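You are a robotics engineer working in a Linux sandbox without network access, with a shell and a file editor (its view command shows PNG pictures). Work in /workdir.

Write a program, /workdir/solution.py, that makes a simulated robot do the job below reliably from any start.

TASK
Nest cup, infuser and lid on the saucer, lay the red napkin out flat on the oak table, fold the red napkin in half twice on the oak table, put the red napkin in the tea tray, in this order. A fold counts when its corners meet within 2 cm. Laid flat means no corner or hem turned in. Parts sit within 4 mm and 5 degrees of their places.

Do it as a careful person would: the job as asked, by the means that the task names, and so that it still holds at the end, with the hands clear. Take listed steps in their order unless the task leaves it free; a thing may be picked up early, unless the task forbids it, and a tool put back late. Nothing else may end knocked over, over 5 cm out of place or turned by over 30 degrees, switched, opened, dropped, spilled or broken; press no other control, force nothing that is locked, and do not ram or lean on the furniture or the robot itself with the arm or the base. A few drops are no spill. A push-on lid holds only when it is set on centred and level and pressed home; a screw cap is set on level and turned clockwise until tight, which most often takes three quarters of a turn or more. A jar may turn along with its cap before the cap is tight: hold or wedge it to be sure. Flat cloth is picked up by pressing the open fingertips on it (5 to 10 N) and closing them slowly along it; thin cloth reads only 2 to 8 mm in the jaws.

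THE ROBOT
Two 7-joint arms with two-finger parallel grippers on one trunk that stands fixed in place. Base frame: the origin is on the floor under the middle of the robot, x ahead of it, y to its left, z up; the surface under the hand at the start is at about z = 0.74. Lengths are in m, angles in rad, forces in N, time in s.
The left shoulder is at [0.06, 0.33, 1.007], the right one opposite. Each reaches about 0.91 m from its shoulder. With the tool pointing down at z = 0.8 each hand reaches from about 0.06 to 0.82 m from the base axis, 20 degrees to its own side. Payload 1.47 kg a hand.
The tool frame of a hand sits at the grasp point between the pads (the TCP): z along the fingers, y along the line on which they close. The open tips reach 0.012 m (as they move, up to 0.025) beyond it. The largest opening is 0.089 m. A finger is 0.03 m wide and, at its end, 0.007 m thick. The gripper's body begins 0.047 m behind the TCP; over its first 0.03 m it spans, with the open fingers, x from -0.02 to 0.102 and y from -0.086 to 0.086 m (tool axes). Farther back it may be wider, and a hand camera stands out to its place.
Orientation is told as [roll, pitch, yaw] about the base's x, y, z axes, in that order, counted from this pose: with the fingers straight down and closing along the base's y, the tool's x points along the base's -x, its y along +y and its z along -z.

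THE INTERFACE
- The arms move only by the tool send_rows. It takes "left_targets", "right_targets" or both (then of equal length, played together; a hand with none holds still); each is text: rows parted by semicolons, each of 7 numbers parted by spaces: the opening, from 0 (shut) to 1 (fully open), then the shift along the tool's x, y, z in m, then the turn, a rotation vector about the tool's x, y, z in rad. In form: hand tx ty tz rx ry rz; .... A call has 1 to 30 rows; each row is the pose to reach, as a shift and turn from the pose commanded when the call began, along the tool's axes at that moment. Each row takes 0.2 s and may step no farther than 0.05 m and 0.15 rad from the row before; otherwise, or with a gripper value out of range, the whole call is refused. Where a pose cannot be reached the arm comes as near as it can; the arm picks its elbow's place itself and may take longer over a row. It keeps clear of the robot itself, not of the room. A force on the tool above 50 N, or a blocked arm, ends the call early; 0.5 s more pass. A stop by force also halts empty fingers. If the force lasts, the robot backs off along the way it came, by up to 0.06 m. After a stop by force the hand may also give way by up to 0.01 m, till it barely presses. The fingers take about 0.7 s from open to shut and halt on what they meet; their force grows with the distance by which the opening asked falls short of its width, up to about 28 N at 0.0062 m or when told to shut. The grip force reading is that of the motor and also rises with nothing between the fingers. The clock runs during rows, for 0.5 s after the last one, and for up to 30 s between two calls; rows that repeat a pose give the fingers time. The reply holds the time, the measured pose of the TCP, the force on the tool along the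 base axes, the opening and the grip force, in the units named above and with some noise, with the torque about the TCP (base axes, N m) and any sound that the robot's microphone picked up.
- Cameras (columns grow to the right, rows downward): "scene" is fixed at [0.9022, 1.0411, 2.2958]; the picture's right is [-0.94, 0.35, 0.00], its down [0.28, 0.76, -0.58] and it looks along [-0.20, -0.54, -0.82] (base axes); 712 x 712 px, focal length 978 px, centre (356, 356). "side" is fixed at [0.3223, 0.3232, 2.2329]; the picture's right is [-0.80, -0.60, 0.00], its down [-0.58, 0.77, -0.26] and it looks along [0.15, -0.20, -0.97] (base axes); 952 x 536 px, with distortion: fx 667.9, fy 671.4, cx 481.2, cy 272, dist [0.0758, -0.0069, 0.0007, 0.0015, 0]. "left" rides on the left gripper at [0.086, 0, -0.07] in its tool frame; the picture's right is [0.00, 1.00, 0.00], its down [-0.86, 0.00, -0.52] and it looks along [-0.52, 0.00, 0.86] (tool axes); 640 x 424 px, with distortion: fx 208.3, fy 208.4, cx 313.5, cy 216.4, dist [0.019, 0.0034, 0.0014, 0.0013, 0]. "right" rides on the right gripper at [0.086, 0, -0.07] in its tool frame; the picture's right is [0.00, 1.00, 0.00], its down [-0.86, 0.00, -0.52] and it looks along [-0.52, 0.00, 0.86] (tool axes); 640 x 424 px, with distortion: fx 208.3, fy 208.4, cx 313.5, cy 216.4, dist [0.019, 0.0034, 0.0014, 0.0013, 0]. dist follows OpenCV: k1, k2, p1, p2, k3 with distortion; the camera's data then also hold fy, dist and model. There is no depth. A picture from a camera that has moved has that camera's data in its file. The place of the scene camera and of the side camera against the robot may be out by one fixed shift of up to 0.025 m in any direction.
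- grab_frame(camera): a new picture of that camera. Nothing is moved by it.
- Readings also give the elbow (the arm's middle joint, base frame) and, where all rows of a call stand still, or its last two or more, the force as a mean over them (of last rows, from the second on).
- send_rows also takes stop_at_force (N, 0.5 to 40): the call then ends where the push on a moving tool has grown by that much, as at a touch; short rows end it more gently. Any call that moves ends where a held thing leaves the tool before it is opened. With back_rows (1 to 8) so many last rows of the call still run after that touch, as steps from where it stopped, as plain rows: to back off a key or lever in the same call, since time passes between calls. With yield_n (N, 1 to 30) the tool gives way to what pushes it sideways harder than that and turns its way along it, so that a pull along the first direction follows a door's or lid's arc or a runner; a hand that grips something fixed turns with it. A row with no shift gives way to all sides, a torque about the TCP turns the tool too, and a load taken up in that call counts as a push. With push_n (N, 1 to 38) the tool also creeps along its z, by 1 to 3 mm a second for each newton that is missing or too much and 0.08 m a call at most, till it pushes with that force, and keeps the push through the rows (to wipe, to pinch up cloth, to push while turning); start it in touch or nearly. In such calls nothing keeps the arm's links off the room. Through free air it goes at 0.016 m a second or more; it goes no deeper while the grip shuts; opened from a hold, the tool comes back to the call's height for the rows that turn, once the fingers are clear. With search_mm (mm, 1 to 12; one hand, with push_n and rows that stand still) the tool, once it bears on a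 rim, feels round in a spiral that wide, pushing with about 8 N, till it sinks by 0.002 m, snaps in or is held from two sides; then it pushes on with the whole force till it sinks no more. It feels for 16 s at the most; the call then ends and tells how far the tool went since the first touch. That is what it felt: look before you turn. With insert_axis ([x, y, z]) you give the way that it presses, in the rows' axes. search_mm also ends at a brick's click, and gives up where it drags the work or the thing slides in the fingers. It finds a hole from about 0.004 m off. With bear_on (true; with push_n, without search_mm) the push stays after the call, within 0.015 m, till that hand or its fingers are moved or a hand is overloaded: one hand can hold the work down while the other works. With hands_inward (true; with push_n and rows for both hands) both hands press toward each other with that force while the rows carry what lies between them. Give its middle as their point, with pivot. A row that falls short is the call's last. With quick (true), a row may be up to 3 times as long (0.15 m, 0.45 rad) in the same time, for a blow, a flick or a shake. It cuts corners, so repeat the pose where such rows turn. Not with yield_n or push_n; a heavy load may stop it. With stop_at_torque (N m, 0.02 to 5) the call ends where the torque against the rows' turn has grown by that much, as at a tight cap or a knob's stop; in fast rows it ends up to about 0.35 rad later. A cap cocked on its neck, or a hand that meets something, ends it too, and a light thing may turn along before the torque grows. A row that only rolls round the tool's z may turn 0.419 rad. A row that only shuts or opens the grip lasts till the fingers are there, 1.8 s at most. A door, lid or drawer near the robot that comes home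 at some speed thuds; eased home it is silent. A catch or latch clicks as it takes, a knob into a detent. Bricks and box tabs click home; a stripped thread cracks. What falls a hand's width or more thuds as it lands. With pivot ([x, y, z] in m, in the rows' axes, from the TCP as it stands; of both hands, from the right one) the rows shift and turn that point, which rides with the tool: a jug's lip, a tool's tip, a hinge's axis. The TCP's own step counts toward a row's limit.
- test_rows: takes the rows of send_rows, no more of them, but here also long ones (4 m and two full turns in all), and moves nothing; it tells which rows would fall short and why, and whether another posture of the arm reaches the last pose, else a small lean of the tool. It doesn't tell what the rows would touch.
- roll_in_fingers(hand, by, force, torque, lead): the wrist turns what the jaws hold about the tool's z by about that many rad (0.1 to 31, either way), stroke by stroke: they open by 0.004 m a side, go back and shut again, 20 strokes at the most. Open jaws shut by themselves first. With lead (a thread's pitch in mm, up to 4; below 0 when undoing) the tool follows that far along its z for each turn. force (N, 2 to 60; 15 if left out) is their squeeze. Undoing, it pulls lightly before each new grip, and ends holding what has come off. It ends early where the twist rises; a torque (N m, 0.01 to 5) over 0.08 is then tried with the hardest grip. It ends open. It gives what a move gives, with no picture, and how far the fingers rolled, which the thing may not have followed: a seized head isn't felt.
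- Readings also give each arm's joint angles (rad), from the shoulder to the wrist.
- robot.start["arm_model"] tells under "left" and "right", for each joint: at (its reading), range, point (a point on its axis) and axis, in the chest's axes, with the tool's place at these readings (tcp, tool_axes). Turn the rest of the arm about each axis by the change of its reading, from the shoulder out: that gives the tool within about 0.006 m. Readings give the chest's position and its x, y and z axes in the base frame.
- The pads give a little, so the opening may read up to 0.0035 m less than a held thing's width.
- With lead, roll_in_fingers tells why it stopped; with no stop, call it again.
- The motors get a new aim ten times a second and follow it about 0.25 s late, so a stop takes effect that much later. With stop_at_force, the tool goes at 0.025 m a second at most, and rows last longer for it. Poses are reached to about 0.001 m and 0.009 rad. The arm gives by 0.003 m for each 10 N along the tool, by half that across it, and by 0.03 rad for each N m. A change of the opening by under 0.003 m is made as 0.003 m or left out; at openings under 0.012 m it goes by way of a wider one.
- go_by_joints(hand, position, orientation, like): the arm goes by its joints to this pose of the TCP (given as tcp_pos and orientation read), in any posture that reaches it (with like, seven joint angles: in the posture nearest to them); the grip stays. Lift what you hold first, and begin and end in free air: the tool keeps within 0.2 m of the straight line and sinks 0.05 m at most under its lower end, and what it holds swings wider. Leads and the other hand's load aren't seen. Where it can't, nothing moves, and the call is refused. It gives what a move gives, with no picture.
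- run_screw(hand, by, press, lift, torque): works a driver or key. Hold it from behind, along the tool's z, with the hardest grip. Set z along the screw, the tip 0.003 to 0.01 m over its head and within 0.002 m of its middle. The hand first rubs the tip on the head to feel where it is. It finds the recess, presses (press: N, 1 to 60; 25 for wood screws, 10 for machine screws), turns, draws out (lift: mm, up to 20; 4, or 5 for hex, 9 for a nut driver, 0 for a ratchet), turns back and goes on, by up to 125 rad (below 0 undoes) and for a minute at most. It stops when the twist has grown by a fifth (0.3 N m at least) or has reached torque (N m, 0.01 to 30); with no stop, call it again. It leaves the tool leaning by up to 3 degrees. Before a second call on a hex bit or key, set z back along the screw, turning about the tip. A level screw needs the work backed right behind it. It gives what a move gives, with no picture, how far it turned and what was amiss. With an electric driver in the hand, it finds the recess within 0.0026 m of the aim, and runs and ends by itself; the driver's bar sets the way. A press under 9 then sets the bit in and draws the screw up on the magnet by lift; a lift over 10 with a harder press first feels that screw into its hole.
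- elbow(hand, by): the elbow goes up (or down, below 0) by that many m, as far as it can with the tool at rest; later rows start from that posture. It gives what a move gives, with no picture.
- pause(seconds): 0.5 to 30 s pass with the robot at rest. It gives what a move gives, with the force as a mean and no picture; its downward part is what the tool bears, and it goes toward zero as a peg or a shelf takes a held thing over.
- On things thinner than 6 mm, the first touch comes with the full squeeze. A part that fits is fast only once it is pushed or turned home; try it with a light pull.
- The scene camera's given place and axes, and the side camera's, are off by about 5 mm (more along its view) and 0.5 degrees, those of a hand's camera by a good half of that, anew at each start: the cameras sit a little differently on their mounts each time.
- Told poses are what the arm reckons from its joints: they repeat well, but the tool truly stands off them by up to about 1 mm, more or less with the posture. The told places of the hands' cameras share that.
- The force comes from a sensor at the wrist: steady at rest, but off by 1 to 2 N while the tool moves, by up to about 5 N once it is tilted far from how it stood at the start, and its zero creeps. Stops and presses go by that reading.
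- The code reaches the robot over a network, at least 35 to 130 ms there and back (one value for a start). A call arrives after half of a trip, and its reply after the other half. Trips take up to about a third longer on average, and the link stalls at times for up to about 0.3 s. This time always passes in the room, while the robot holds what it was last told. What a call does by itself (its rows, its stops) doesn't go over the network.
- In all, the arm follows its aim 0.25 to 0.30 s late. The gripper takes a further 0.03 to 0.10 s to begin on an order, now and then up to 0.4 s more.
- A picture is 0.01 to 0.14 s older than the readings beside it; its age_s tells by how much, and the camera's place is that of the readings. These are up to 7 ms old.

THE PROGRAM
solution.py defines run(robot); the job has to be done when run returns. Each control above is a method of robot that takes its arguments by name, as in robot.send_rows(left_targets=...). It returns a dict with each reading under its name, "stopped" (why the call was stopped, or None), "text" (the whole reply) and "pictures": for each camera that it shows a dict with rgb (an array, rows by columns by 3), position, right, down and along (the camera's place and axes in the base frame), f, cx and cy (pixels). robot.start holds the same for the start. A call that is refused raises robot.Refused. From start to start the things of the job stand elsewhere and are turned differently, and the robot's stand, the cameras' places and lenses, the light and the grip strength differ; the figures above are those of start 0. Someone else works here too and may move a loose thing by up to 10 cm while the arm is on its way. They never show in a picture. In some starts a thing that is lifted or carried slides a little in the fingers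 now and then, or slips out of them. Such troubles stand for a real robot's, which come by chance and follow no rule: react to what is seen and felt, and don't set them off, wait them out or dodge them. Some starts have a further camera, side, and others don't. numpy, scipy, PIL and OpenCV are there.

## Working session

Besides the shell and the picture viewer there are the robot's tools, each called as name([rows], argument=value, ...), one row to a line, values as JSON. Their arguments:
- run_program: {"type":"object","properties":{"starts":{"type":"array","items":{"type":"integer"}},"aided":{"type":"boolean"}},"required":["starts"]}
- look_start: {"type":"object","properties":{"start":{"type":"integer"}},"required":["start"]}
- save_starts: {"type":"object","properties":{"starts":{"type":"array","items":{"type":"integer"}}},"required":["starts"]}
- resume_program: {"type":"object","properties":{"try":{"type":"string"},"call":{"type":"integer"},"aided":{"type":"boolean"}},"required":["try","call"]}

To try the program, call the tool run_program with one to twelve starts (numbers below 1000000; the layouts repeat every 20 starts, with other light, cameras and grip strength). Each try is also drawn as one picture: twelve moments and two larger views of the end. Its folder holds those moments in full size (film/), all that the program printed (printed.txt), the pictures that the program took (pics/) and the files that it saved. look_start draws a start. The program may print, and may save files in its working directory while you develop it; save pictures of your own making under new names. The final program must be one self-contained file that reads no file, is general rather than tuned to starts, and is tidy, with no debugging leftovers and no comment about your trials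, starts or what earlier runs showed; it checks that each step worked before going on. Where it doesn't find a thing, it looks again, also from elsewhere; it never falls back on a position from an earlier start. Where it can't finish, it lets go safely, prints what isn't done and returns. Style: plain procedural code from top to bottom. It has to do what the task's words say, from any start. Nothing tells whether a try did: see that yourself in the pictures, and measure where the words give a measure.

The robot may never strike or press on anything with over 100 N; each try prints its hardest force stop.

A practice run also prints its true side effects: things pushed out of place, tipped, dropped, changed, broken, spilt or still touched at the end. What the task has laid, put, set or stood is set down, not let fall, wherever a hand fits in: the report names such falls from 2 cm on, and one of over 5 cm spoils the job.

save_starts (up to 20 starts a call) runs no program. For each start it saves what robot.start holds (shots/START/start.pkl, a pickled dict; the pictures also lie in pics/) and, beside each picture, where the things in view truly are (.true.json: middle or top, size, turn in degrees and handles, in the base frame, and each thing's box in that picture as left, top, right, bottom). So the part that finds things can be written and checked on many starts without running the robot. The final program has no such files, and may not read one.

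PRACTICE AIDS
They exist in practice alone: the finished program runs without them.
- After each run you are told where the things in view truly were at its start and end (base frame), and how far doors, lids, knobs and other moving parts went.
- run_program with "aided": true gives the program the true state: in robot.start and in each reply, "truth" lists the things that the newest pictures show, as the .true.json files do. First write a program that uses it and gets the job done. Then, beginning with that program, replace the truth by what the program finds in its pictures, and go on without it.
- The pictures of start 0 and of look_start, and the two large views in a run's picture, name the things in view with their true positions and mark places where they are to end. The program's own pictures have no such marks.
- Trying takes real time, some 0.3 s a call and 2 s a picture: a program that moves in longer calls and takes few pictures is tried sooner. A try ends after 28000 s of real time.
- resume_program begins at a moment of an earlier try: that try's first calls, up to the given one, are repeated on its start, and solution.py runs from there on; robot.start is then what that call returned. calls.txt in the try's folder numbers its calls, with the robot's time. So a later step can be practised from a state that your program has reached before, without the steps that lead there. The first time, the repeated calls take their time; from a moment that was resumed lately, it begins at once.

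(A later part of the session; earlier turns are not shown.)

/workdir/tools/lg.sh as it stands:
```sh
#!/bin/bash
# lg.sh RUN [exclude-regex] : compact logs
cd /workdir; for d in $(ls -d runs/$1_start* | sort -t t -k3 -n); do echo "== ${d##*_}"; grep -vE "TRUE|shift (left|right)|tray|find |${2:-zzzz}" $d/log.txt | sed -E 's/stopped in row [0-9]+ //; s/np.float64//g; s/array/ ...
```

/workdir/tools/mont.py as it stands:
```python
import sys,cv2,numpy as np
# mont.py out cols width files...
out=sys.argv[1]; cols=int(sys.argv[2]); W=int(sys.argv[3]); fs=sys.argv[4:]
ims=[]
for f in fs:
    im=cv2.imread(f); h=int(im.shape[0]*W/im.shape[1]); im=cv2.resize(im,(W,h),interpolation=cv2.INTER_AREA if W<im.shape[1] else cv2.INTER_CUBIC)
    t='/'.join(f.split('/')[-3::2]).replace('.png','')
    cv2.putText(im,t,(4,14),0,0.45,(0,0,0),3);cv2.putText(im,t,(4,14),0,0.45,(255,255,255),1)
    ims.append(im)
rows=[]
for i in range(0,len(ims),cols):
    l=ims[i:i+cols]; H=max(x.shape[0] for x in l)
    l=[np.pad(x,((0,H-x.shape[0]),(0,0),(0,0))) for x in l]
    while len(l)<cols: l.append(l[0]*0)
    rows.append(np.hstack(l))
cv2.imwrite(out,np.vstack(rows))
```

resume_program(try="131_start16", call=132, aided=true)

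```text
start 16: the program ran to its end; ended at 239 s after 16 calls; force stops 0; side effects: napkin is still touched; picture: runs/152_start16/film.png
truly, at the start (base frame, m): green cup middle [0.439, -0.069, 0.783], turned 75.0 degrees; steel infuser middle [0.545, -0.098, 0.777], turned 75.0 degrees; green lid middle [0.466, -0.18, 0.761], turned 75.0 degrees; red napkin middle [0.625, 0.385, 0.756], its own corners [[0.659, 0.438, 0.74], [0.722, 0.393, 0.747], [0.698, 0.253, 0.741], [0.494, 0.433, 0.741]], 34% lying open; oak table top [0.624, -0.085, 0.74], turned 90.0 degrees; tea tray top [0.487, -0.103, 0.746], turned -105.0 degrees; tea tray middle [0.487, -0.103, 0.751], turned -105.0 degrees; saucer middle [0.529, 0.049, 0.752], turned 75.0 degrees
truly, at the end (base frame, m): green cup middle [0.439, -0.069, 0.783], turned 75.0 degrees; steel infuser middle [0.545, -0.098, 0.777], turned 75.0 degrees; green lid middle [0.466, -0.18, 0.761], turned 75.0 degrees; red napkin middle [0.489, 0.3, 0.785], its own corners [[0.538, 0.399, 0.741], [0.386, 0.348, 0.741], [0.385, 0.345, 0.746], [0.527, 0.399, 0.741]], 25% lying open; oak table top [0.624, -0.085, 0.74], turned 90.0 degrees; tea tray top [0.487, -0.103, 0.746], turned -105.0 degrees; saucer middle [0.529, 0.049, 0.752], turned 75.0 degrees; tea tray middle [0.487, -0.103, 0.751], turned -105.0 degrees
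```

resume_program(try="131_start16", call=132, aided=true)

```text
start 16: the program ran to its end; ended at 235 s after 16 calls; force stops 0; side effects: napkin is still touched; picture: runs/153_start16/film.png
truly, at the start (base frame, m): green cup middle [0.439, -0.069, 0.783], turned 75.0 degrees; steel infuser middle [0.545, -0.098, 0.777], turned 75.0 degrees; green lid middle [0.466, -0.18, 0.761], turned 75.0 degrees; red napkin middle [0.625, 0.385, 0.756], its own corners [[0.659, 0.438, 0.74], [0.722, 0.393, 0.747], [0.698, 0.253, 0.741], [0.494, 0.433, 0.741]], 34% lying open; oak table top [0.624, -0.085, 0.74], turned 90.0 degrees; tea tray top [0.487, -0.103, 0.746], turned -105.0 degrees; tea tray middle [0.487, -0.103, 0.751], turned -105.0 degrees; saucer middle [0.529, 0.049, 0.752], turned 75.0 degrees
truly, at the end (base frame, m): green cup middle [0.439, -0.069, 0.783], turned 75.0 degrees; steel infuser middle [0.545, -0.098, 0.777], turned 75.0 degrees; green lid middle [0.466, -0.18, 0.761], turned 75.0 degrees; red napkin middle [0.491, 0.305, 0.786], its own corners [[0.547, 0.405, 0.741], [0.394, 0.359, 0.741], [0.4, 0.356, 0.751], [0.533, 0.406, 0.741]], 25% lying open; oak table top [0.624, -0.085, 0.74], turned 90.0 degrees; tea tray top [0.487, -0.103, 0.746], turned -105.0 degrees; saucer middle [0.529, 0.049, 0.752], turned 75.0 degrees; tea tray middle [0.487, -0.103, 0.751], turned -105.0 degrees
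```

resume_program(try="131_start16", call=132, aided=true)

```text
start 16: the program ran to its end; ended at 241 s after 17 calls; force stops 0; side effects: napkin is still touched; picture: runs/154_start16/film.png
truly, at the start (base frame, m): green cup middle [0.439, -0.069, 0.783], turned 75.0 degrees; steel infuser middle [0.545, -0.098, 0.777], turned 75.0 degrees; green lid middle [0.466, -0.18, 0.761], turned 75.0 degrees; red napkin middle [0.625, 0.385, 0.756], its own corners [[0.659, 0.438, 0.74], [0.722, 0.393, 0.747], [0.698, 0.253, 0.741], [0.494, 0.433, 0.741]], 34% lying open; oak table top [0.624, -0.085, 0.74], turned 90.0 degrees; tea tray top [0.487, -0.103, 0.746], turned -105.0 degrees; tea tray middle [0.487, -0.103, 0.751], turned -105.0 degrees; saucer middle [0.529, 0.049, 0.752], turned 75.0 degrees
truly, at the end (base frame, m): green cup middle [0.439, -0.069, 0.783], turned 75.0 degrees; steel infuser middle [0.545, -0.098, 0.777], turned 75.0 degrees; green lid middle [0.466, -0.18, 0.761], turned 75.0 degrees; red napkin middle [0.491, 0.301, 0.784], its own corners [[0.562, 0.391, 0.741], [0.395, 0.362, 0.741], [0.397, 0.359, 0.748], [0.548, 0.395, 0.741]], 26% lying open; oak table top [0.624, -0.085, 0.74], turned 90.0 degrees; tea tray top [0.487, -0.103, 0.746], turned -105.0 degrees; saucer middle [0.529, 0.049, 0.752], turned 75.0 degrees; tea tray middle [0.487, -0.103, 0.751], turned -105.0 degrees
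```

resume_program(try="131_start16", call=132, aided=true)

```text
start 16: the program ran to its end; ended at 234 s after 16 calls; force stops 0; side effects: napkin is still touched; picture: runs/155_start16/film.png
truly, at the start (base frame, m): green cup middle [0.439, -0.069, 0.783], turned 75.0 degrees; steel infuser middle [0.545, -0.098, 0.777], turned 75.0 degrees; green lid middle [0.466, -0.18, 0.761], turned 75.0 degrees; red napkin middle [0.625, 0.385, 0.756], its own corners [[0.659, 0.438, 0.74], [0.722, 0.393, 0.747], [0.698, 0.253, 0.741], [0.494, 0.433, 0.741]], 34% lying open; oak table top [0.624, -0.085, 0.74], turned 90.0 degrees; tea tray top [0.487, -0.103, 0.746], turned -105.0 degrees; tea tray middle [0.487, -0.103, 0.751], turned -105.0 degrees; saucer middle [0.529, 0.049, 0.752], turned 75.0 degrees
truly, at the end (base frame, m): green cup middle [0.439, -0.069, 0.783], turned 75.0 degrees; steel infuser middle [0.545, -0.098, 0.777], turned 75.0 degrees; green lid middle [0.466, -0.18, 0.761], turned 75.0 degrees; red napkin middle [0.488, 0.302, 0.788], its own corners [[0.524, 0.4, 0.741], [0.392, 0.36, 0.741], [0.393, 0.358, 0.746], [0.515, 0.398, 0.741]], 24% lying open; oak table top [0.624, -0.085, 0.74], turned 90.0 degrees; tea tray top [0.487, -0.103, 0.746], turned -105.0 degrees; saucer middle [0.529, 0.049, 0.752], turned 75.0 degrees; tea tray middle [0.487, -0.103, 0.751], turned -105.0 degrees
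```

```bash
cd /workdir && for r in 150 151 152 153 154 155; do tools/lg.sh $r "start|shift|pinched" 170 | tail -n +2; done; python tools/mont.py view/m.png 6 240 runs/15[0-5]_start16/f00*.png
```

```text
 222.5 22 RES pre a [-168 -166 166 170] s [69 64 73 71] z [ 1 10 1 1] max 337 tip [ 0 66] 0.0785 0.0525
 233.7 72 RES stagger 0 a [-134 -133 129 140] s [81 76 81 77] z [1 9 2 1] max 274 tip [ 0 67] 0.0036 0.0031
 235.8 83 RES up a [-77 -77 69 77] s [81 75 89 86] z [1 9 1 1] max 155 tip [ 1 66] 0.0036 0.0031
 230.2 48 RES pre a [-160 -157 156 160] s [50 44 54 52] z [ 1 10 1 1] max 319 tip [ 0 66] 0.0785 0.0044
 239.3 86 RES after 0 a [-134 -132 133 151] s [79 76 75 63] z [1 9 2 1] max 285 tip [-1 65] 0.0029 0.0044
 241.4 98 RES up a [-74 -73 82 106] s [83 80 73 62] z [1 8 2 1] max 182 tip [ 1 66] 0.0029 0.0044
 230.2 54 RES pre a [-160 -157 156 160] s [50 44 54 52] z [ 1 10 1 1] max 319 tip [ 0 66] 0.0785 0.0044
 236.8 81 RES funnel 0 a [-133 -132 111 122] s [56 50 74 69] z [1 9 2 1] max 255 tip [ 0 66] 0.0031 0.0044
 238.9 93 RES up a [-93 -94 57 67] s [71 69 86 83] z [1 6 1 1] max 162 tip [ 0 66] 0.0031 0.0044
 221.7 23 RES pre a [-168 -167 165 170] s [70 64 78 76] z [ 1 10 1 1] max 338 tip [-3 66] 0.0785 0.0515
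 232.9 70 RES stagger -3 a [-136 -130 130 143] s [79 77 79 73] z [ 1 11 2 1] max 279 tip [-2 66] 0.0031 0.0044
 235.0 80 RES up a [-82 -77 64 78] s [80 75 91 87] z [ 1 11 1 1] max 160 tip [-4 67] 0.0031 0.0039
 225.2 26 RES pre a [-163 -160 152 155] s [51 45 55 52] z [ 1 10 1 1] max 318 tip [-2 66] 0.0785 0.0047
 238.8 82 RES after -3 a [-135 -134 131 145] s [82 79 75 67] z [1 9 2 1] max 280 tip [-4 66] 0.0073 0.0047
 240.9 94 RES up a [-80 -79 76 89] s [83 79 77 69] z [1 8 1 1] max 169 tip [-3 66] 0.0073 0.0047
 225.2 32 RES pre a [-163 -160 151 155] s [51 45 55 52] z [ 1 10 1 1] max 318 tip [-3 66] 0.0785 0.0047
 231.8 61 RES funnel -3 a [-133 -130 109 116] s [60 57 73 71] z [1 7 1 1] max 249 tip [-3 66] 0.0039 0.0047
 233.8 72 RES up a [-84 -83 45 54] s [81 79 88 87] z [1 6 1 1] max 138 tip [-3 66] 0.0039 0.0047
```

View /workdir/view/m.png

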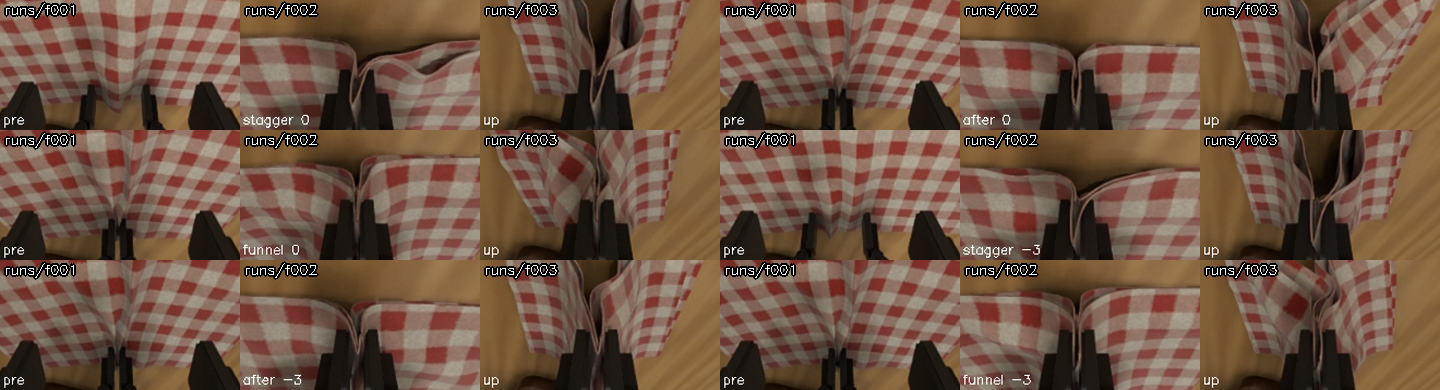

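```bash
cd /workdir && wc -l src/*.py && cat src/00_head.py src/10_move.py
```

```text
   25 src/00_head.py
  111 src/10_move.py
   24 src/20_cam.py
   33 src/25_survey.py
   82 src/30_see_tea.py
  146 src/35_see_cloth.py
   60 src/50_survey.py
  154 src/55_tea.py
  242 src/60_cloth.py
  161 src/65_flatten.py
  101 src/70_fold.py
    9 src/90_run.py
   77 src/dbg.py
 1225 total
"""Nests a tea set on its saucer, then spreads a napkin, folds it twice and lays it in the tray."""
import numpy as np
import cv2
from scipy.optimize import least_squares
from scipy.spatial.transform import Rotation

HANDS = ('left', 'right')
SHOULDER = {'left': np.array([0.06, 0.33]), 'right': np.array([0.06, -0.33])}
DOWN = np.diag([-1.0, 1.0, -1.0])
UP = np.array([0.0, 0.0, 1.0])
WIDEST = 0.089
TIP = 0.0254
TABLE = 0.74
TRAY_FLOOR = TABLE + 0.006
TRAY_SIZE = np.array([0.46, 0.26])
SIDE = 0.333

# The robot, its last reply, the openings last asked for, and what has been measured so far.
S = {}


class Failed(Exception):
    """A step cannot be finished."""


# ---------------------------------------------------------------- moving

def wrap(angle):
    return (angle + np.pi) % (2 * np.pi) - np.pi


def unit(angle):
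    return np.array([np.cos(angle), np.sin(angle)])


def heading(v):
    return np.arctan2(v[1], v[0])


def at(xy, z):
    return np.array([xy[0], xy[1], z])


def tool(yaw=np.pi, lean=(0.0, 0.0)):
    """Tool axes: fingers down, turned by yaw, then leaning toward the level vector lean by its length."""
    return Rotation.from_rotvec([lean[1], -lean[0], 0]).as_matrix() @ Rotation.from_rotvec(yaw * UP).as_matrix() @ DOWN


def tip_reach(opening):
    """How far the fingertips stand out beyond the TCP."""
    return float(np.interp(opening, [0.3, 0.5, 0.7, 1.0], [TIP, 0.0236, 0.0207, 0.012]))


def pos(hand):
    return np.array(S['reply'][hand + '_tcp_pos'], float)


def axes(hand):
    return Rotation.from_euler('xyz', S['reply'][hand + '_orientation']).as_matrix() @ DOWN


def gap(hand):
    return S['reply'][hand + '_finger_gap']


def rows_text(hand, rows):
    p0, R0 = pos(hand), axes(hand)
    lines = ([g, *(R0.T @ (p - p0)), *Rotation.from_matrix(R0.T @ R).as_rotvec()] for p, R, g in rows)
    return '; '.join(' '.join('%.5f' % v for v in line) for line in lines)


def play(paths, **options):
    """Plays rows (place, axes, opening) of one hand or both. True if they ran to their end."""
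    n = max(len(rows) for rows in paths.values())
    paths = {hand: rows + rows[-1:] * (n - len(rows)) for hand, rows in paths.items()}
    for i in range(0, n, 30):
        targets = {hand + '_targets': rows_text(hand, rows[i:i + 30]) for hand, rows in paths.items()}
        reply = S['reply'] = S['robot'].send_rows(**targets, **options)
        for hand, rows in paths.items():
            S['opening'][hand] = rows[i:i + 30][-1][2]
        if reply['stopped'] or any('out of reach' in key for key in reply):
            log('   stop:', (reply['stopped'] or str([(k, v) for k, v in reply.items() if 'out of reach' in k]))[:170], {h: pos(h) for h in paths})  # dbg
            return False
    return True


def travel(ways, step=0.04, hold=0, opening=None, **options):
    """Takes the hands through their poses (place, axes) along straight lines, in step with each other."""
    rows = {hand: [(pos(hand), axes(hand), S['opening'][hand] if opening is None else opening)] for hand in ways}
    for poses in zip(*ways.values()):
        legs = {}
        for hand, (p1, R1) in zip(ways, poses):
            p0, R0, g = rows[hand][-1]
            legs[hand] = (p0, R0, g, p1 - p0, Rotation.from_matrix(R0.T @ R1).as_rotvec())
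        n = int(max(max(np.linalg.norm(d) / step, np.linalg.norm(w) / 0.13) for *_, d, w in legs.values())) + 1
        for hand, (p0, R0, g, d, w) in legs.items():
            rows[hand] += [(p0 + d * k / n, R0 @ Rotation.from_rotvec(w * k / n).as_matrix(), g) for k in range(1, n + 1)]
    return play({hand: r[1:] + r[-1:] * hold for hand, r in rows.items()}, **options)


def move(hand, *places, R=None, **options):
    return travel({hand: [(p, axes(hand) if R is None else R) for p in places]}, **options)


def grip(hands, *openings):
    return play({hand: [(pos(hand), axes(hand), g) for g in openings] for hand in hands})


def touch_down(hand, depth, force=3):
    """Lowers the hand by depth at the most. True if it met something."""
    move(hand, pos(hand) - depth * UP, step=0.004, stop_at_force=force)
    return bool(S['reply']['stopped'])


def jump(hand, p, R):
    """Goes to a pose through free air, ending with the elbow up. True if the arm got there."""
    side = 1 if hand == 'right' else -1
    swing = side * heading((p - 0.25 * R[:, 2])[:2] - SHOULDER[hand])
    yaw = heading([R[1, 1] - R[0, 0], -R[0, 1] - R[1, 0]])
    like = [swing, 0.3, 0, 1.7, 0, 1.2, wrap(swing + np.pi - side * yaw)]
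    try:
        S['reply'] = S['robot'].go_by_joints(hand=hand, position=[float(v) for v in p], like=[float(v) for v in like],
                                             orientation=Rotation.from_matrix(R @ DOWN).as_euler('xyz').tolist())
    except S['robot'].Refused as e:
        log('   jump refused', hand, p, yaw, str(e)[:80])  # dbg
        return False
    return np.linalg.norm(pos(hand) - p) < 0.01


def look(hand):
    """A picture of the hand's camera, with its place corrected."""
    pic = dict(S['robot'].grab_frame(camera=hand)['pictures'][hand])
    pic['position'] = pic['position'] + axes(hand) @ S['shift'][hand]
    save(hand, pic)  # dbg
    return pic
```

```bash
cd /workdir && cat src/60_cloth.py src/70_fold.py
```

```text
# ---------------------------------------------------------------- handling cloth

# Balls (x, y, z in tool axes, radius) that cover a hand and its wrist.
HAND_BALLS = np.array([[0, 0, 0, 0.03], [0, 0.05, -0.07, 0.04], [0, -0.05, -0.07, 0.04], [0.075, 0, -0.075, 0.04],
                       [0, 0, -0.13, 0.06], [0, 0, -0.2, 0.06], [0, 0, -0.27, 0.08]])
HOVER = np.array([0.035, 0.0, 0.08])
PINCH = 0.4
SKIM = 0.033


def in_reach(hand, p, R, margin=0.0):
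    """Whether the arm is long enough for a pose."""
    arm = p - 0.247 * R[:, 2] - at(SHOULDER[hand], 1.007)
    axial = arm @ R[:, 2]
    return np.hypot(np.sqrt(arm @ arm - axial ** 2) - 0.076, axial) < 0.635 - margin


def wrist_turn(hand, xy, yaw):
    """How far a hand with this yaw is turned from the middle of its wrist's range."""
    return wrap(yaw - np.pi - heading(xy[:2] - SHOULDER[hand]))


def balls(p, R):
    return np.c_[p + HAND_BALLS[:, :3] @ R.T, HAND_BALLS[:, 3]]


def room(a, b):
    return (np.linalg.norm(a[:, None, :3] - b[:, :3], axis=-1) - a[:, None, 3] - b[:, 3]).min()


def tea_room(p, R):
    return room(balls(p, R), np.array([[*S['stack'], z, r] for z, r in ((0.76, 0.045), (0.80, 0.035), (0.83, 0.035))]))


def tray_room(xy):
    """How far a place is outside the tray's rim."""
    d = np.asarray(xy[:2]) - S['tray']
    over = np.abs([d @ S['tray way'], d @ (S['tray way'][::-1] * [-1, 1])]) - TRAY_SIZE / 2
    return np.linalg.norm(np.maximum(over, 0)) + min(over.max(), 0)


def tips_at(hand, tip, yaw, tilt=0.0):
    """The pose with the low edge of the shut fingertips at a place, leaning outward if the reach needs it."""
    out = unit(heading(tip[:2] - SHOULDER[hand]))
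    for lean in np.arange(0, 1.3, 0.02):
        R = tool(yaw, unit(yaw) * tilt + out * lean)
        p = tip - R @ [0.014 * np.sign(tilt), 0, TIP]
        if in_reach(hand, p, R, 0.008):
            break
    return p + 0.01 * np.sin(lean) * UP, R


def fingertips(hand):
    return pos(hand) + axes(hand) @ [0.014 * np.sign(S['tilt'][hand]), 0, TIP]


def yaw_of(hand):
    R = axes(hand)
    return heading([R[1, 1] - R[0, 0], -R[0, 1] - R[1, 0]])


def lead(ways, step=0.025, **options):
    """Takes the shut fingertips through places (x, y, z, yaw). True if the hands got there with what they hold."""
    poses = {}
    for hand, way in ways.items():
        way = np.array([[*fingertips(hand), yaw_of(hand)], *way])
        way[:, 3] = [wrist_turn(hand, w, w[3]) for w in way]
        fine = np.concatenate([np.linspace(a, b, 3)[1:] for a, b in zip(way, way[1:])])
        poses[hand] = [tips_at(hand, w[:3], w[3] + np.pi + heading(w[:2] - SHOULDER[hand]), S['tilt'][hand]) for w in fine]
    return travel(poses, step=step, **options)


def stands(hand, xy, yaw, tilt):
    """Whether a hand can put its fingertips on the table there. Its pose, or None."""
    R = tool(yaw, unit(yaw) * tilt)
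    p = at(xy, TABLE) - R @ [0.014 * np.sign(tilt), 0, TIP]
    if abs(wrist_turn(hand, xy, yaw)) < 2.5 and in_reach(hand, p + 0.02 * UP, R, 0.004):
        if tea_room(p, R) > 0.01 and tea_room(p - R @ HOVER, R) > 0 and abs(tray_room(xy) + 0.006) > 0.045:
            return p, R


def pinches(hand, xy, ridge, cost=0.0, goal=None, turn=0.0):
    """The ways in which a hand can pinch up a ridge at xy, and, if given, set it down turned at goal."""
    ways = []
    for yaw in heading(ridge) + np.array([0, np.pi]):
        for tilt in (0, -0.2, -0.35, 0.2, -0.5, 0.35, -0.65):
            pose = stands(hand, xy, yaw, tilt)
            if pose:
                twist = abs(wrist_turn(hand, xy, yaw))
                misfit = goal is not None and not (stands(hand, goal, yaw + turn, tilt) and abs(wrist_turn(hand, xy, yaw) + turn) < 3.1)
                ways.append({'cost': cost + 0.5 * abs(tilt) + 0.08 * twist + 0.6 * misfit, 'pose': pose, 'xy': xy, 'yaw': yaw, 'tilt': tilt})
    return ways


def keep_apart(left, right):
    """Whether the hands, and the arms as seen from above, keep clear of each other at two poses."""
    arms = [np.linspace(SHOULDER[hand], (p - 0.247 * R[:, 2])[:2], 12) for hand, (p, R) in zip(HANDS, (left, right))]
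    return (np.linalg.norm(arms[0][:, None] - arms[1], axis=-1).min() > 0.13
            and all(room(*(balls(p - R @ back, R) for p, R in (left, right))) > 0.02 for back in (HOVER, 0 * HOVER)))


def pinch_pair(left, right):
    """The best two of the hands' pinches that keep clear of each other, or None."""
    pairs = sorted(((a, b) for a in left for b in right), key=lambda pair: pair[0]['cost'] + pair[1]['cost'])
    return next(({'left': a, 'right': b} for a, b in pairs if keep_apart(a['pose'], b['pose'])), None)


def holds(hand):
    return gap(hand) > 0.001


def hover(hand, grasp, back=HOVER):
    """Brings the hand over a pinch, with the place in its camera's view."""
    p, R = grasp['pose']
    p = p - R @ back
    if pos(hand)[2] > 0.9:
        go(hand, *tips_at(hand, at(p, 0.91), grasp['yaw'], grasp['tilt']))
    S['tilt'][hand] = grasp['tilt']
    return move(hand, p, R=R, opening=PINCH)


def pinch(poses, opening=PINCH, push=7):
    """Presses the open fingertips on the cloth and shuts them slowly. True if every hand holds cloth."""
    rise = (tip_reach(opening) - TIP + 0.003) * UP
    travel({hand: [(p + rise + 0.03 * UP, R), (p + rise, R)] for hand, (p, R) in poses.items()}, step=0.02, opening=opening)
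    play({hand: [(pos(hand), axes(hand), opening)] * 5 for hand in poses}, push_n=push)
    openings = list(np.linspace(opening, 0.1, round((opening - 0.1) / 0.06) + 1)) + [0, 0]
    play({hand: [(pos(hand), axes(hand), g) for g in openings] for hand in poses}, push_n=push)
    travel({hand: [(pos(hand) + 0.012 * UP, axes(hand))] for hand in poses}, step=0.006)
    log('   pinched', [gap(h) for h in poses])  # dbg
    return all(holds(hand) for hand in poses)


def lift_off(hands):
    """Takes the open hands up from the cloth."""
    lead({hand: [(*fingertips(hand)[:2], z, yaw_of(hand)) for z in (fingertips(hand)[2] + 0.02, max(fingertips(hand)[2] + 0.03, 0.9))]
          for hand in hands}, step=0.04)


def unpinch(hands):
    """Opens the hands on the table under a light push, so that the fingers draw their ridges out flat again."""
    floor = lambda xy: TRAY_FLOOR if tray_room(xy) < 0 else TABLE
    lead({hand: [(*fingertips(hand)[:2], floor(fingertips(hand)) + 0.003, yaw_of(hand))] for hand in hands}, step=0.01)
    rows = {}
    for hand in hands:
        held = S['held'].pop(hand, {})
        width = held.get('opening', PINCH) + 0.08
        openings = np.r_[[0] * 4, np.linspace(0.08, width, round(width / 0.06))]
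        spreads = np.clip(openings / width - 0.3, 0, 1) * 0.004 * (len(hands) == 2)
        flap, end = (held.get(key, 0) * at(unit(heading(axes(hand)[:, k])), 0) for key, k in (('flap', 1), ('end', 0)))
        rows[hand] = [(pos(hand) + flap * g * WIDEST / 2 + end * s, axes(hand), g) for g, s in zip(openings, spreads)]
        if 'kind' in held:
            S['released'].append(((fingertips(hand) + flap * 0.05)[:2], held['kind']))
    snap(hands, 'down')  # dbg
    play(rows, push_n=6)
    snap(hands, 'open')  # dbg
    lift_off(hands)


def put_down():
    """Lays whatever the hands hold on the table, drawn out, and lets go."""
    for hand in HANDS:
        if S['opening'][hand] < 0.05 and not holds(hand):
            S['held'].pop(hand, None)
            grip([hand], PINCH)
            lift_off([hand])
            park(hand)
    hands = [hand for hand in HANDS if S['opening'][hand] < 0.05]
    if len(hands) == 1 and fingertips(hands[0])[2] > 0.85:
        lay_in_line(hands[0])
    if hands:
        unpinch(hands)


def skim(hand, goal, yaw):
    """Lowers the hand straight down and draws the cloth along the table for the last bit, which keeps its hem out."""
    lead({hand: [(*fingertips(hand)[:2], TABLE + 0.006, yaw), (*goal, TABLE + 0.005, yaw)]}, step=0.008)


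def lay_in_line(hand):
    """Lets the napkin hang from one hand and lays it out at full length, toward the robot's right."""
    far, near = np.array([0.70, S['lane'] + 0.07]), np.array([0.35, S['lane'] - 0.1])
    yaw = np.pi + heading(near - SHOULDER[hand]) + np.clip(wrist_turn(hand, fingertips(hand), yaw_of(hand)), -1.5, 1.5)
    lead({hand: [(*fingertips(hand)[:2], 1.0, yaw_of(hand)), (*far, 1.17, yaw)]}, step=0.04, hold=2)
    if lead({hand: [(*(near + SKIM * unit(heading(far - near))), TABLE + 0.04, yaw)]}, step=0.03):
        skim(hand, near, yaw)
    S['napkin'] = (far + near) / 2


def look_at_napkin():
    """Maps the whole napkin from above, with the left hand's camera."""
    park('right')
    middle, height = S.get('napkin', np.array([0.58, S['lane']])), 0.44
    for attempt in range(7):
        R = tool(np.pi, (0.22, 0))
        p = at(middle, TABLE + height) - R @ [0.086, 0, -0.07]
        while not in_reach('left', p, R):
            p[:2] -= 0.01 * unit(heading(p[:2] - SHOULDER['left']))
        go('left', p, R)
        view = map_cloth(look('left'), middle, 0.36)
        if view is None:
            middle = np.array([(0.45, 0.68)[attempt % 2], (S['edge'] - 0.2, 0.0, -0.15)[attempt // 2 % 3]])
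            continue
        middle = S['napkin'] = (view['outline'].min(0) + view['outline'].max(0)) / 2
        if view['whole'] or attempt > 2:
            view['tips'] = find_tips(view)
            for xy, kind in S['released']:
                tip = min(view['tips'], key=lambda t: np.linalg.norm(t['at'] - xy), default=None)
                if tip and np.linalg.norm(tip['at'] - xy) < 0.04 and tip['match'] < TRUE_CORNER:
                    tip.update(kind=kind, known=True)
            show(view)  # dbg
            return view
        height = 0.50
    raise Failed('the napkin is not found')


def pinch_tips(tips, grasps):
    """Pinches tips of the napkin, after a close look that they are still there."""
    aims = {}
    S['tried'] += [tip['at'] for tip in tips.values()]
    for hand, tip in tips.items():
        if not hover(hand, grasps[hand]):
            return False
        view = map_cloth(look(hand), tip['at'], 0.12)
        near = [t for t in find_tips(view) if np.linalg.norm(t['at'] - tip['at']) < 0.025] if view else []
        seen = max(near, key=lambda t: t['match'] - 10 * np.linalg.norm(t['at'] - tip['at']), default=tip)
        log('   close look', hand, len(near), (seen['at'] - tip['at']) * 1000, '%.2f %.2f' % (tip['match'], seen['match']))  # dbg
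        if not near and (view is None or tip['match'] > TRUE_CORNER or sample(view, 'mask', grasps[hand]['xy'][None])[0] < 0.5):
            return False
        p, R = grasps[hand]['pose']
        aims[hand] = (p + at(seen['at'] - tip['at'], 0), R)
    S['held'] = {hand: dict(grasps[hand], kind=tip['kind']) if is_corner(tip) else grasps[hand] for hand, tip in tips.items()}
    S['released'] = []
    if not pinch(aims):
        return False
    S['tried'] = []
    return True


def is_corner(tip):
    return tip['match'] > TRUE_CORNER or 'known' in tip


# ---------------------------------------------------------------- folding the napkin and putting it away

WIDE_PINCH = 0.88
# The right hand's x and y, the turn (degrees) and the height on the way that lays the doubled napkin lengthwise.
CURVE = [(0.19, 0, 0, 0.93), (0.19, 0, 0, 0.85), (0.27, 0, 5, 0.83), (0.33, 0.02, 25, 0.81), (0.35, 0.035, 50, 0.79),
         (0.352, 0.035, 75, 0.776), (0.352, 0.03, 75, 0.746), (0.36, 0, 75, 0.745)]
# The right hand's x, y and height on the way that lets the hems of the four layers graze the table and trail behind.
GRAZE = [(0.27, 0, 0.18), (0.27, 0, 0.145), (0.33, 0, 0.13), (0.39, 0, 0.112), (0.435, 0, 0.08), (0.475, 0, 0.036), (0.475, 0, 0.007), (0.50, 0.007, 0.006)]
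SLANT = 0.26
BEND_ALLOWANCE = 0.002


def pinch_flat(view, grasps, opening):
    """Pinches the mapped napkin, after a close look that it is still there. True if every hand holds it."""
    aims = {}
    for hand, grasp in grasps.items():
        shift = shift_between(view, map_cloth(look(hand), grasp['xy'], 0.2), grasp['xy']) if hover(hand, grasp, HOVER * UP) else None
        if shift is None:
            return False
        aims[hand] = (grasp['pose'][0] + at(shift, 0), grasp['pose'][1])
    S['held'] = {hand: dict(grasp, opening=opening) for hand, grasp in grasps.items()}
    S['released'] = []
    return pinch(aims, opening)


def first_fold(view, corners):
    """Lifts the flat napkin by the middles of two hems, so that its halves hang together, and lays it down double."""
    ends = {'left': corners[[2, 3]].mean(0), 'right': corners[[0, 1]].mean(0)}
    across = unit(heading(ends['left'] - ends['right']))
    grasps = pinch_pair(*([way for way in pinches(hand, ends[hand] - OUTWARD[hand] * 0.015 * across, across) if np.sin(way['yaw']) < 0]
                          for hand in HANDS))
    side = min(max(S['tray side'] + 0.07, 0.07), S['edge'] - 0.335)
    places = lambda steps: {hand: [(*(np.array([x, side + y]) + span * unit(np.radians(90 - turn))), z, np.radians(-90 - turn))
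                                   for x, y, turn, z in steps] for hand, span in zip(HANDS, (0.302, 0))}
    if grasps and pinch_flat(view, grasps, PINCH):
        for hand in HANDS:
            S['held'][hand]['flap'] = S.get('flap', 1)
        if (lead({hand: [(*fingertips(hand)[:2], 0.92, grasp['yaw'])] for hand, grasp in grasps.items()})
                and lead(places(CURVE[:1]), hold=2) and lead(places(CURVE[1:-2]))):
            lead(places(CURVE[-2:]), step=0.008)
        S['napkin'] = np.array([0.48, side + 0.09])
    put_down()


def second_fold(view):
    """Lifts both layers of the strip by the middles of its crease and its hems, and lays the halves down together."""
    middle, along, size = oblong(view)
    along = along * np.sign(along[0])
    across = along[::-1] * [-1, 1]
    S['frame'] = middle, along, across; note('start')  # dbg
    span = size[1] - 0.036
    middle = middle - S.get('allow', BEND_ALLOWANCE) * along
    grasps = pinch_pair(*([way for way in pinches(hand, middle + OUTWARD[hand] * span / 2 * across, across)
                           if OUTWARD[hand] * unit(way['yaw']) @ across < 0 < way['tilt']] for hand in HANDS))
    side = max(S['tray side'] + 0.07, 0.05)
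    places = lambda steps: {hand: [(*(np.array([x, side + y]) + d * unit(SLANT + np.pi / 2)), TABLE + z, SLANT - OUTWARD[hand] * np.pi / 2)
                                   for x, y, z in steps] for hand, d in zip(HANDS, (span + 0.001, 0))}
    if grasps and pinch_flat(view, grasps, WIDE_PINCH):
        note('pinch'); snap(['left'], 'pinch')  # dbg
        S['held'] = {hand: {'opening': 0.6, 'flap': S.get('flap2', 1.3) * np.sign(axes(hand)[:2, 1] @ along)} for hand in HANDS}
        if lead({hand: [(*fingertips(hand)[:2], 0.92, grasp['yaw'])] for hand, grasp in grasps.items()}, step=0.02):
            S['tilt'] = {hand: 0.05 for hand in HANDS}
            if lead(places(GRAZE[:2]), hold=2):
                S['frame'] = np.array([0, side]), unit(SLANT), unit(SLANT + np.pi / 2); note('hang'); snap(HANDS, 'hang')  # dbg
                if lead(places(GRAZE[2:-2]), step=0.02):
                    lead(places(GRAZE[-2:]), step=0.008)
                    note('down')  # dbg
        S['napkin'], S['fold way'] = np.array([0.43, side + 0.06]), unit(SLANT)
    put_down()
    note('end')  # dbg


def carry_to_tray(view):
    """Lifts the folded napkin by all four layers at its last fold and lays it in the free part of the tray."""
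    middle, along, size = oblong(view)
    outward = max((unit(heading(along) + k * np.pi / 2) for k in range(4)), key=lambda way: way @ S['fold way'])
    inset = S.get('inset', 0.042)
    spot = middle + (size[0 if abs(outward @ along) > 0.7 else 1] / 2 - inset) * outward
    free = -S['tray way'] * np.sign((S['stack'] - S['tray']) @ S['tray way'])
    ways = []
    for hand in HANDS:
        for way in (unit(heading(free) + k * np.pi / 2) for k in range(4)):
            for place in (S['tray'] + d * free for d in (0.07, 0.04, 0.10)):
                turn = wrap(heading(way) - heading(outward))
                ways += [dict(grasp, hand=hand, way=way, place=place, turn=turn)
                         for grasp in pinches(hand, spot, outward[::-1] * [-1, 1], 0.05 * abs(turn), place + 0.02 * way, turn)]
    grasp = min(ways, key=lambda way: way['cost'])
    hand, way, place, yaw = grasp['hand'], grasp['way'], grasp['place'], grasp['yaw'] + grasp['turn']
    log('   carry', hand, way, place, round(grasp['cost'], 2), grasp['yaw'], grasp['tilt'], grasp['turn'])  # dbg
    park('left' if hand == 'right' else 'right')
    grasp['flap'] = np.sign(outward @ grasp['pose'][1][:2, 1])
    places = lambda *steps: {hand: [(*(place + s * way), TRAY_FLOOR + z, yaw) for s, z in steps]}
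    if pinch_flat(view, {hand: grasp}, S.get('op', WIDE_PINCH)):
        snap([hand], 'pinch')  # dbg
        if lead({hand: [(*spot, 1.0, grasp['yaw'])]}) and lead(places((-0.11, 0.25), (-0.11, 0.13)), hold=2):
            log('hang', pairs(tc()))  # dbg
            if lead(places((-0.10, 0.10), (-0.06, 0.075), (-0.01, 0.036))):
                lead(places((-0.01, 0.008), (0.015, 0.007)), step=0.008)
        S['napkin'] = place
    put_down()
```

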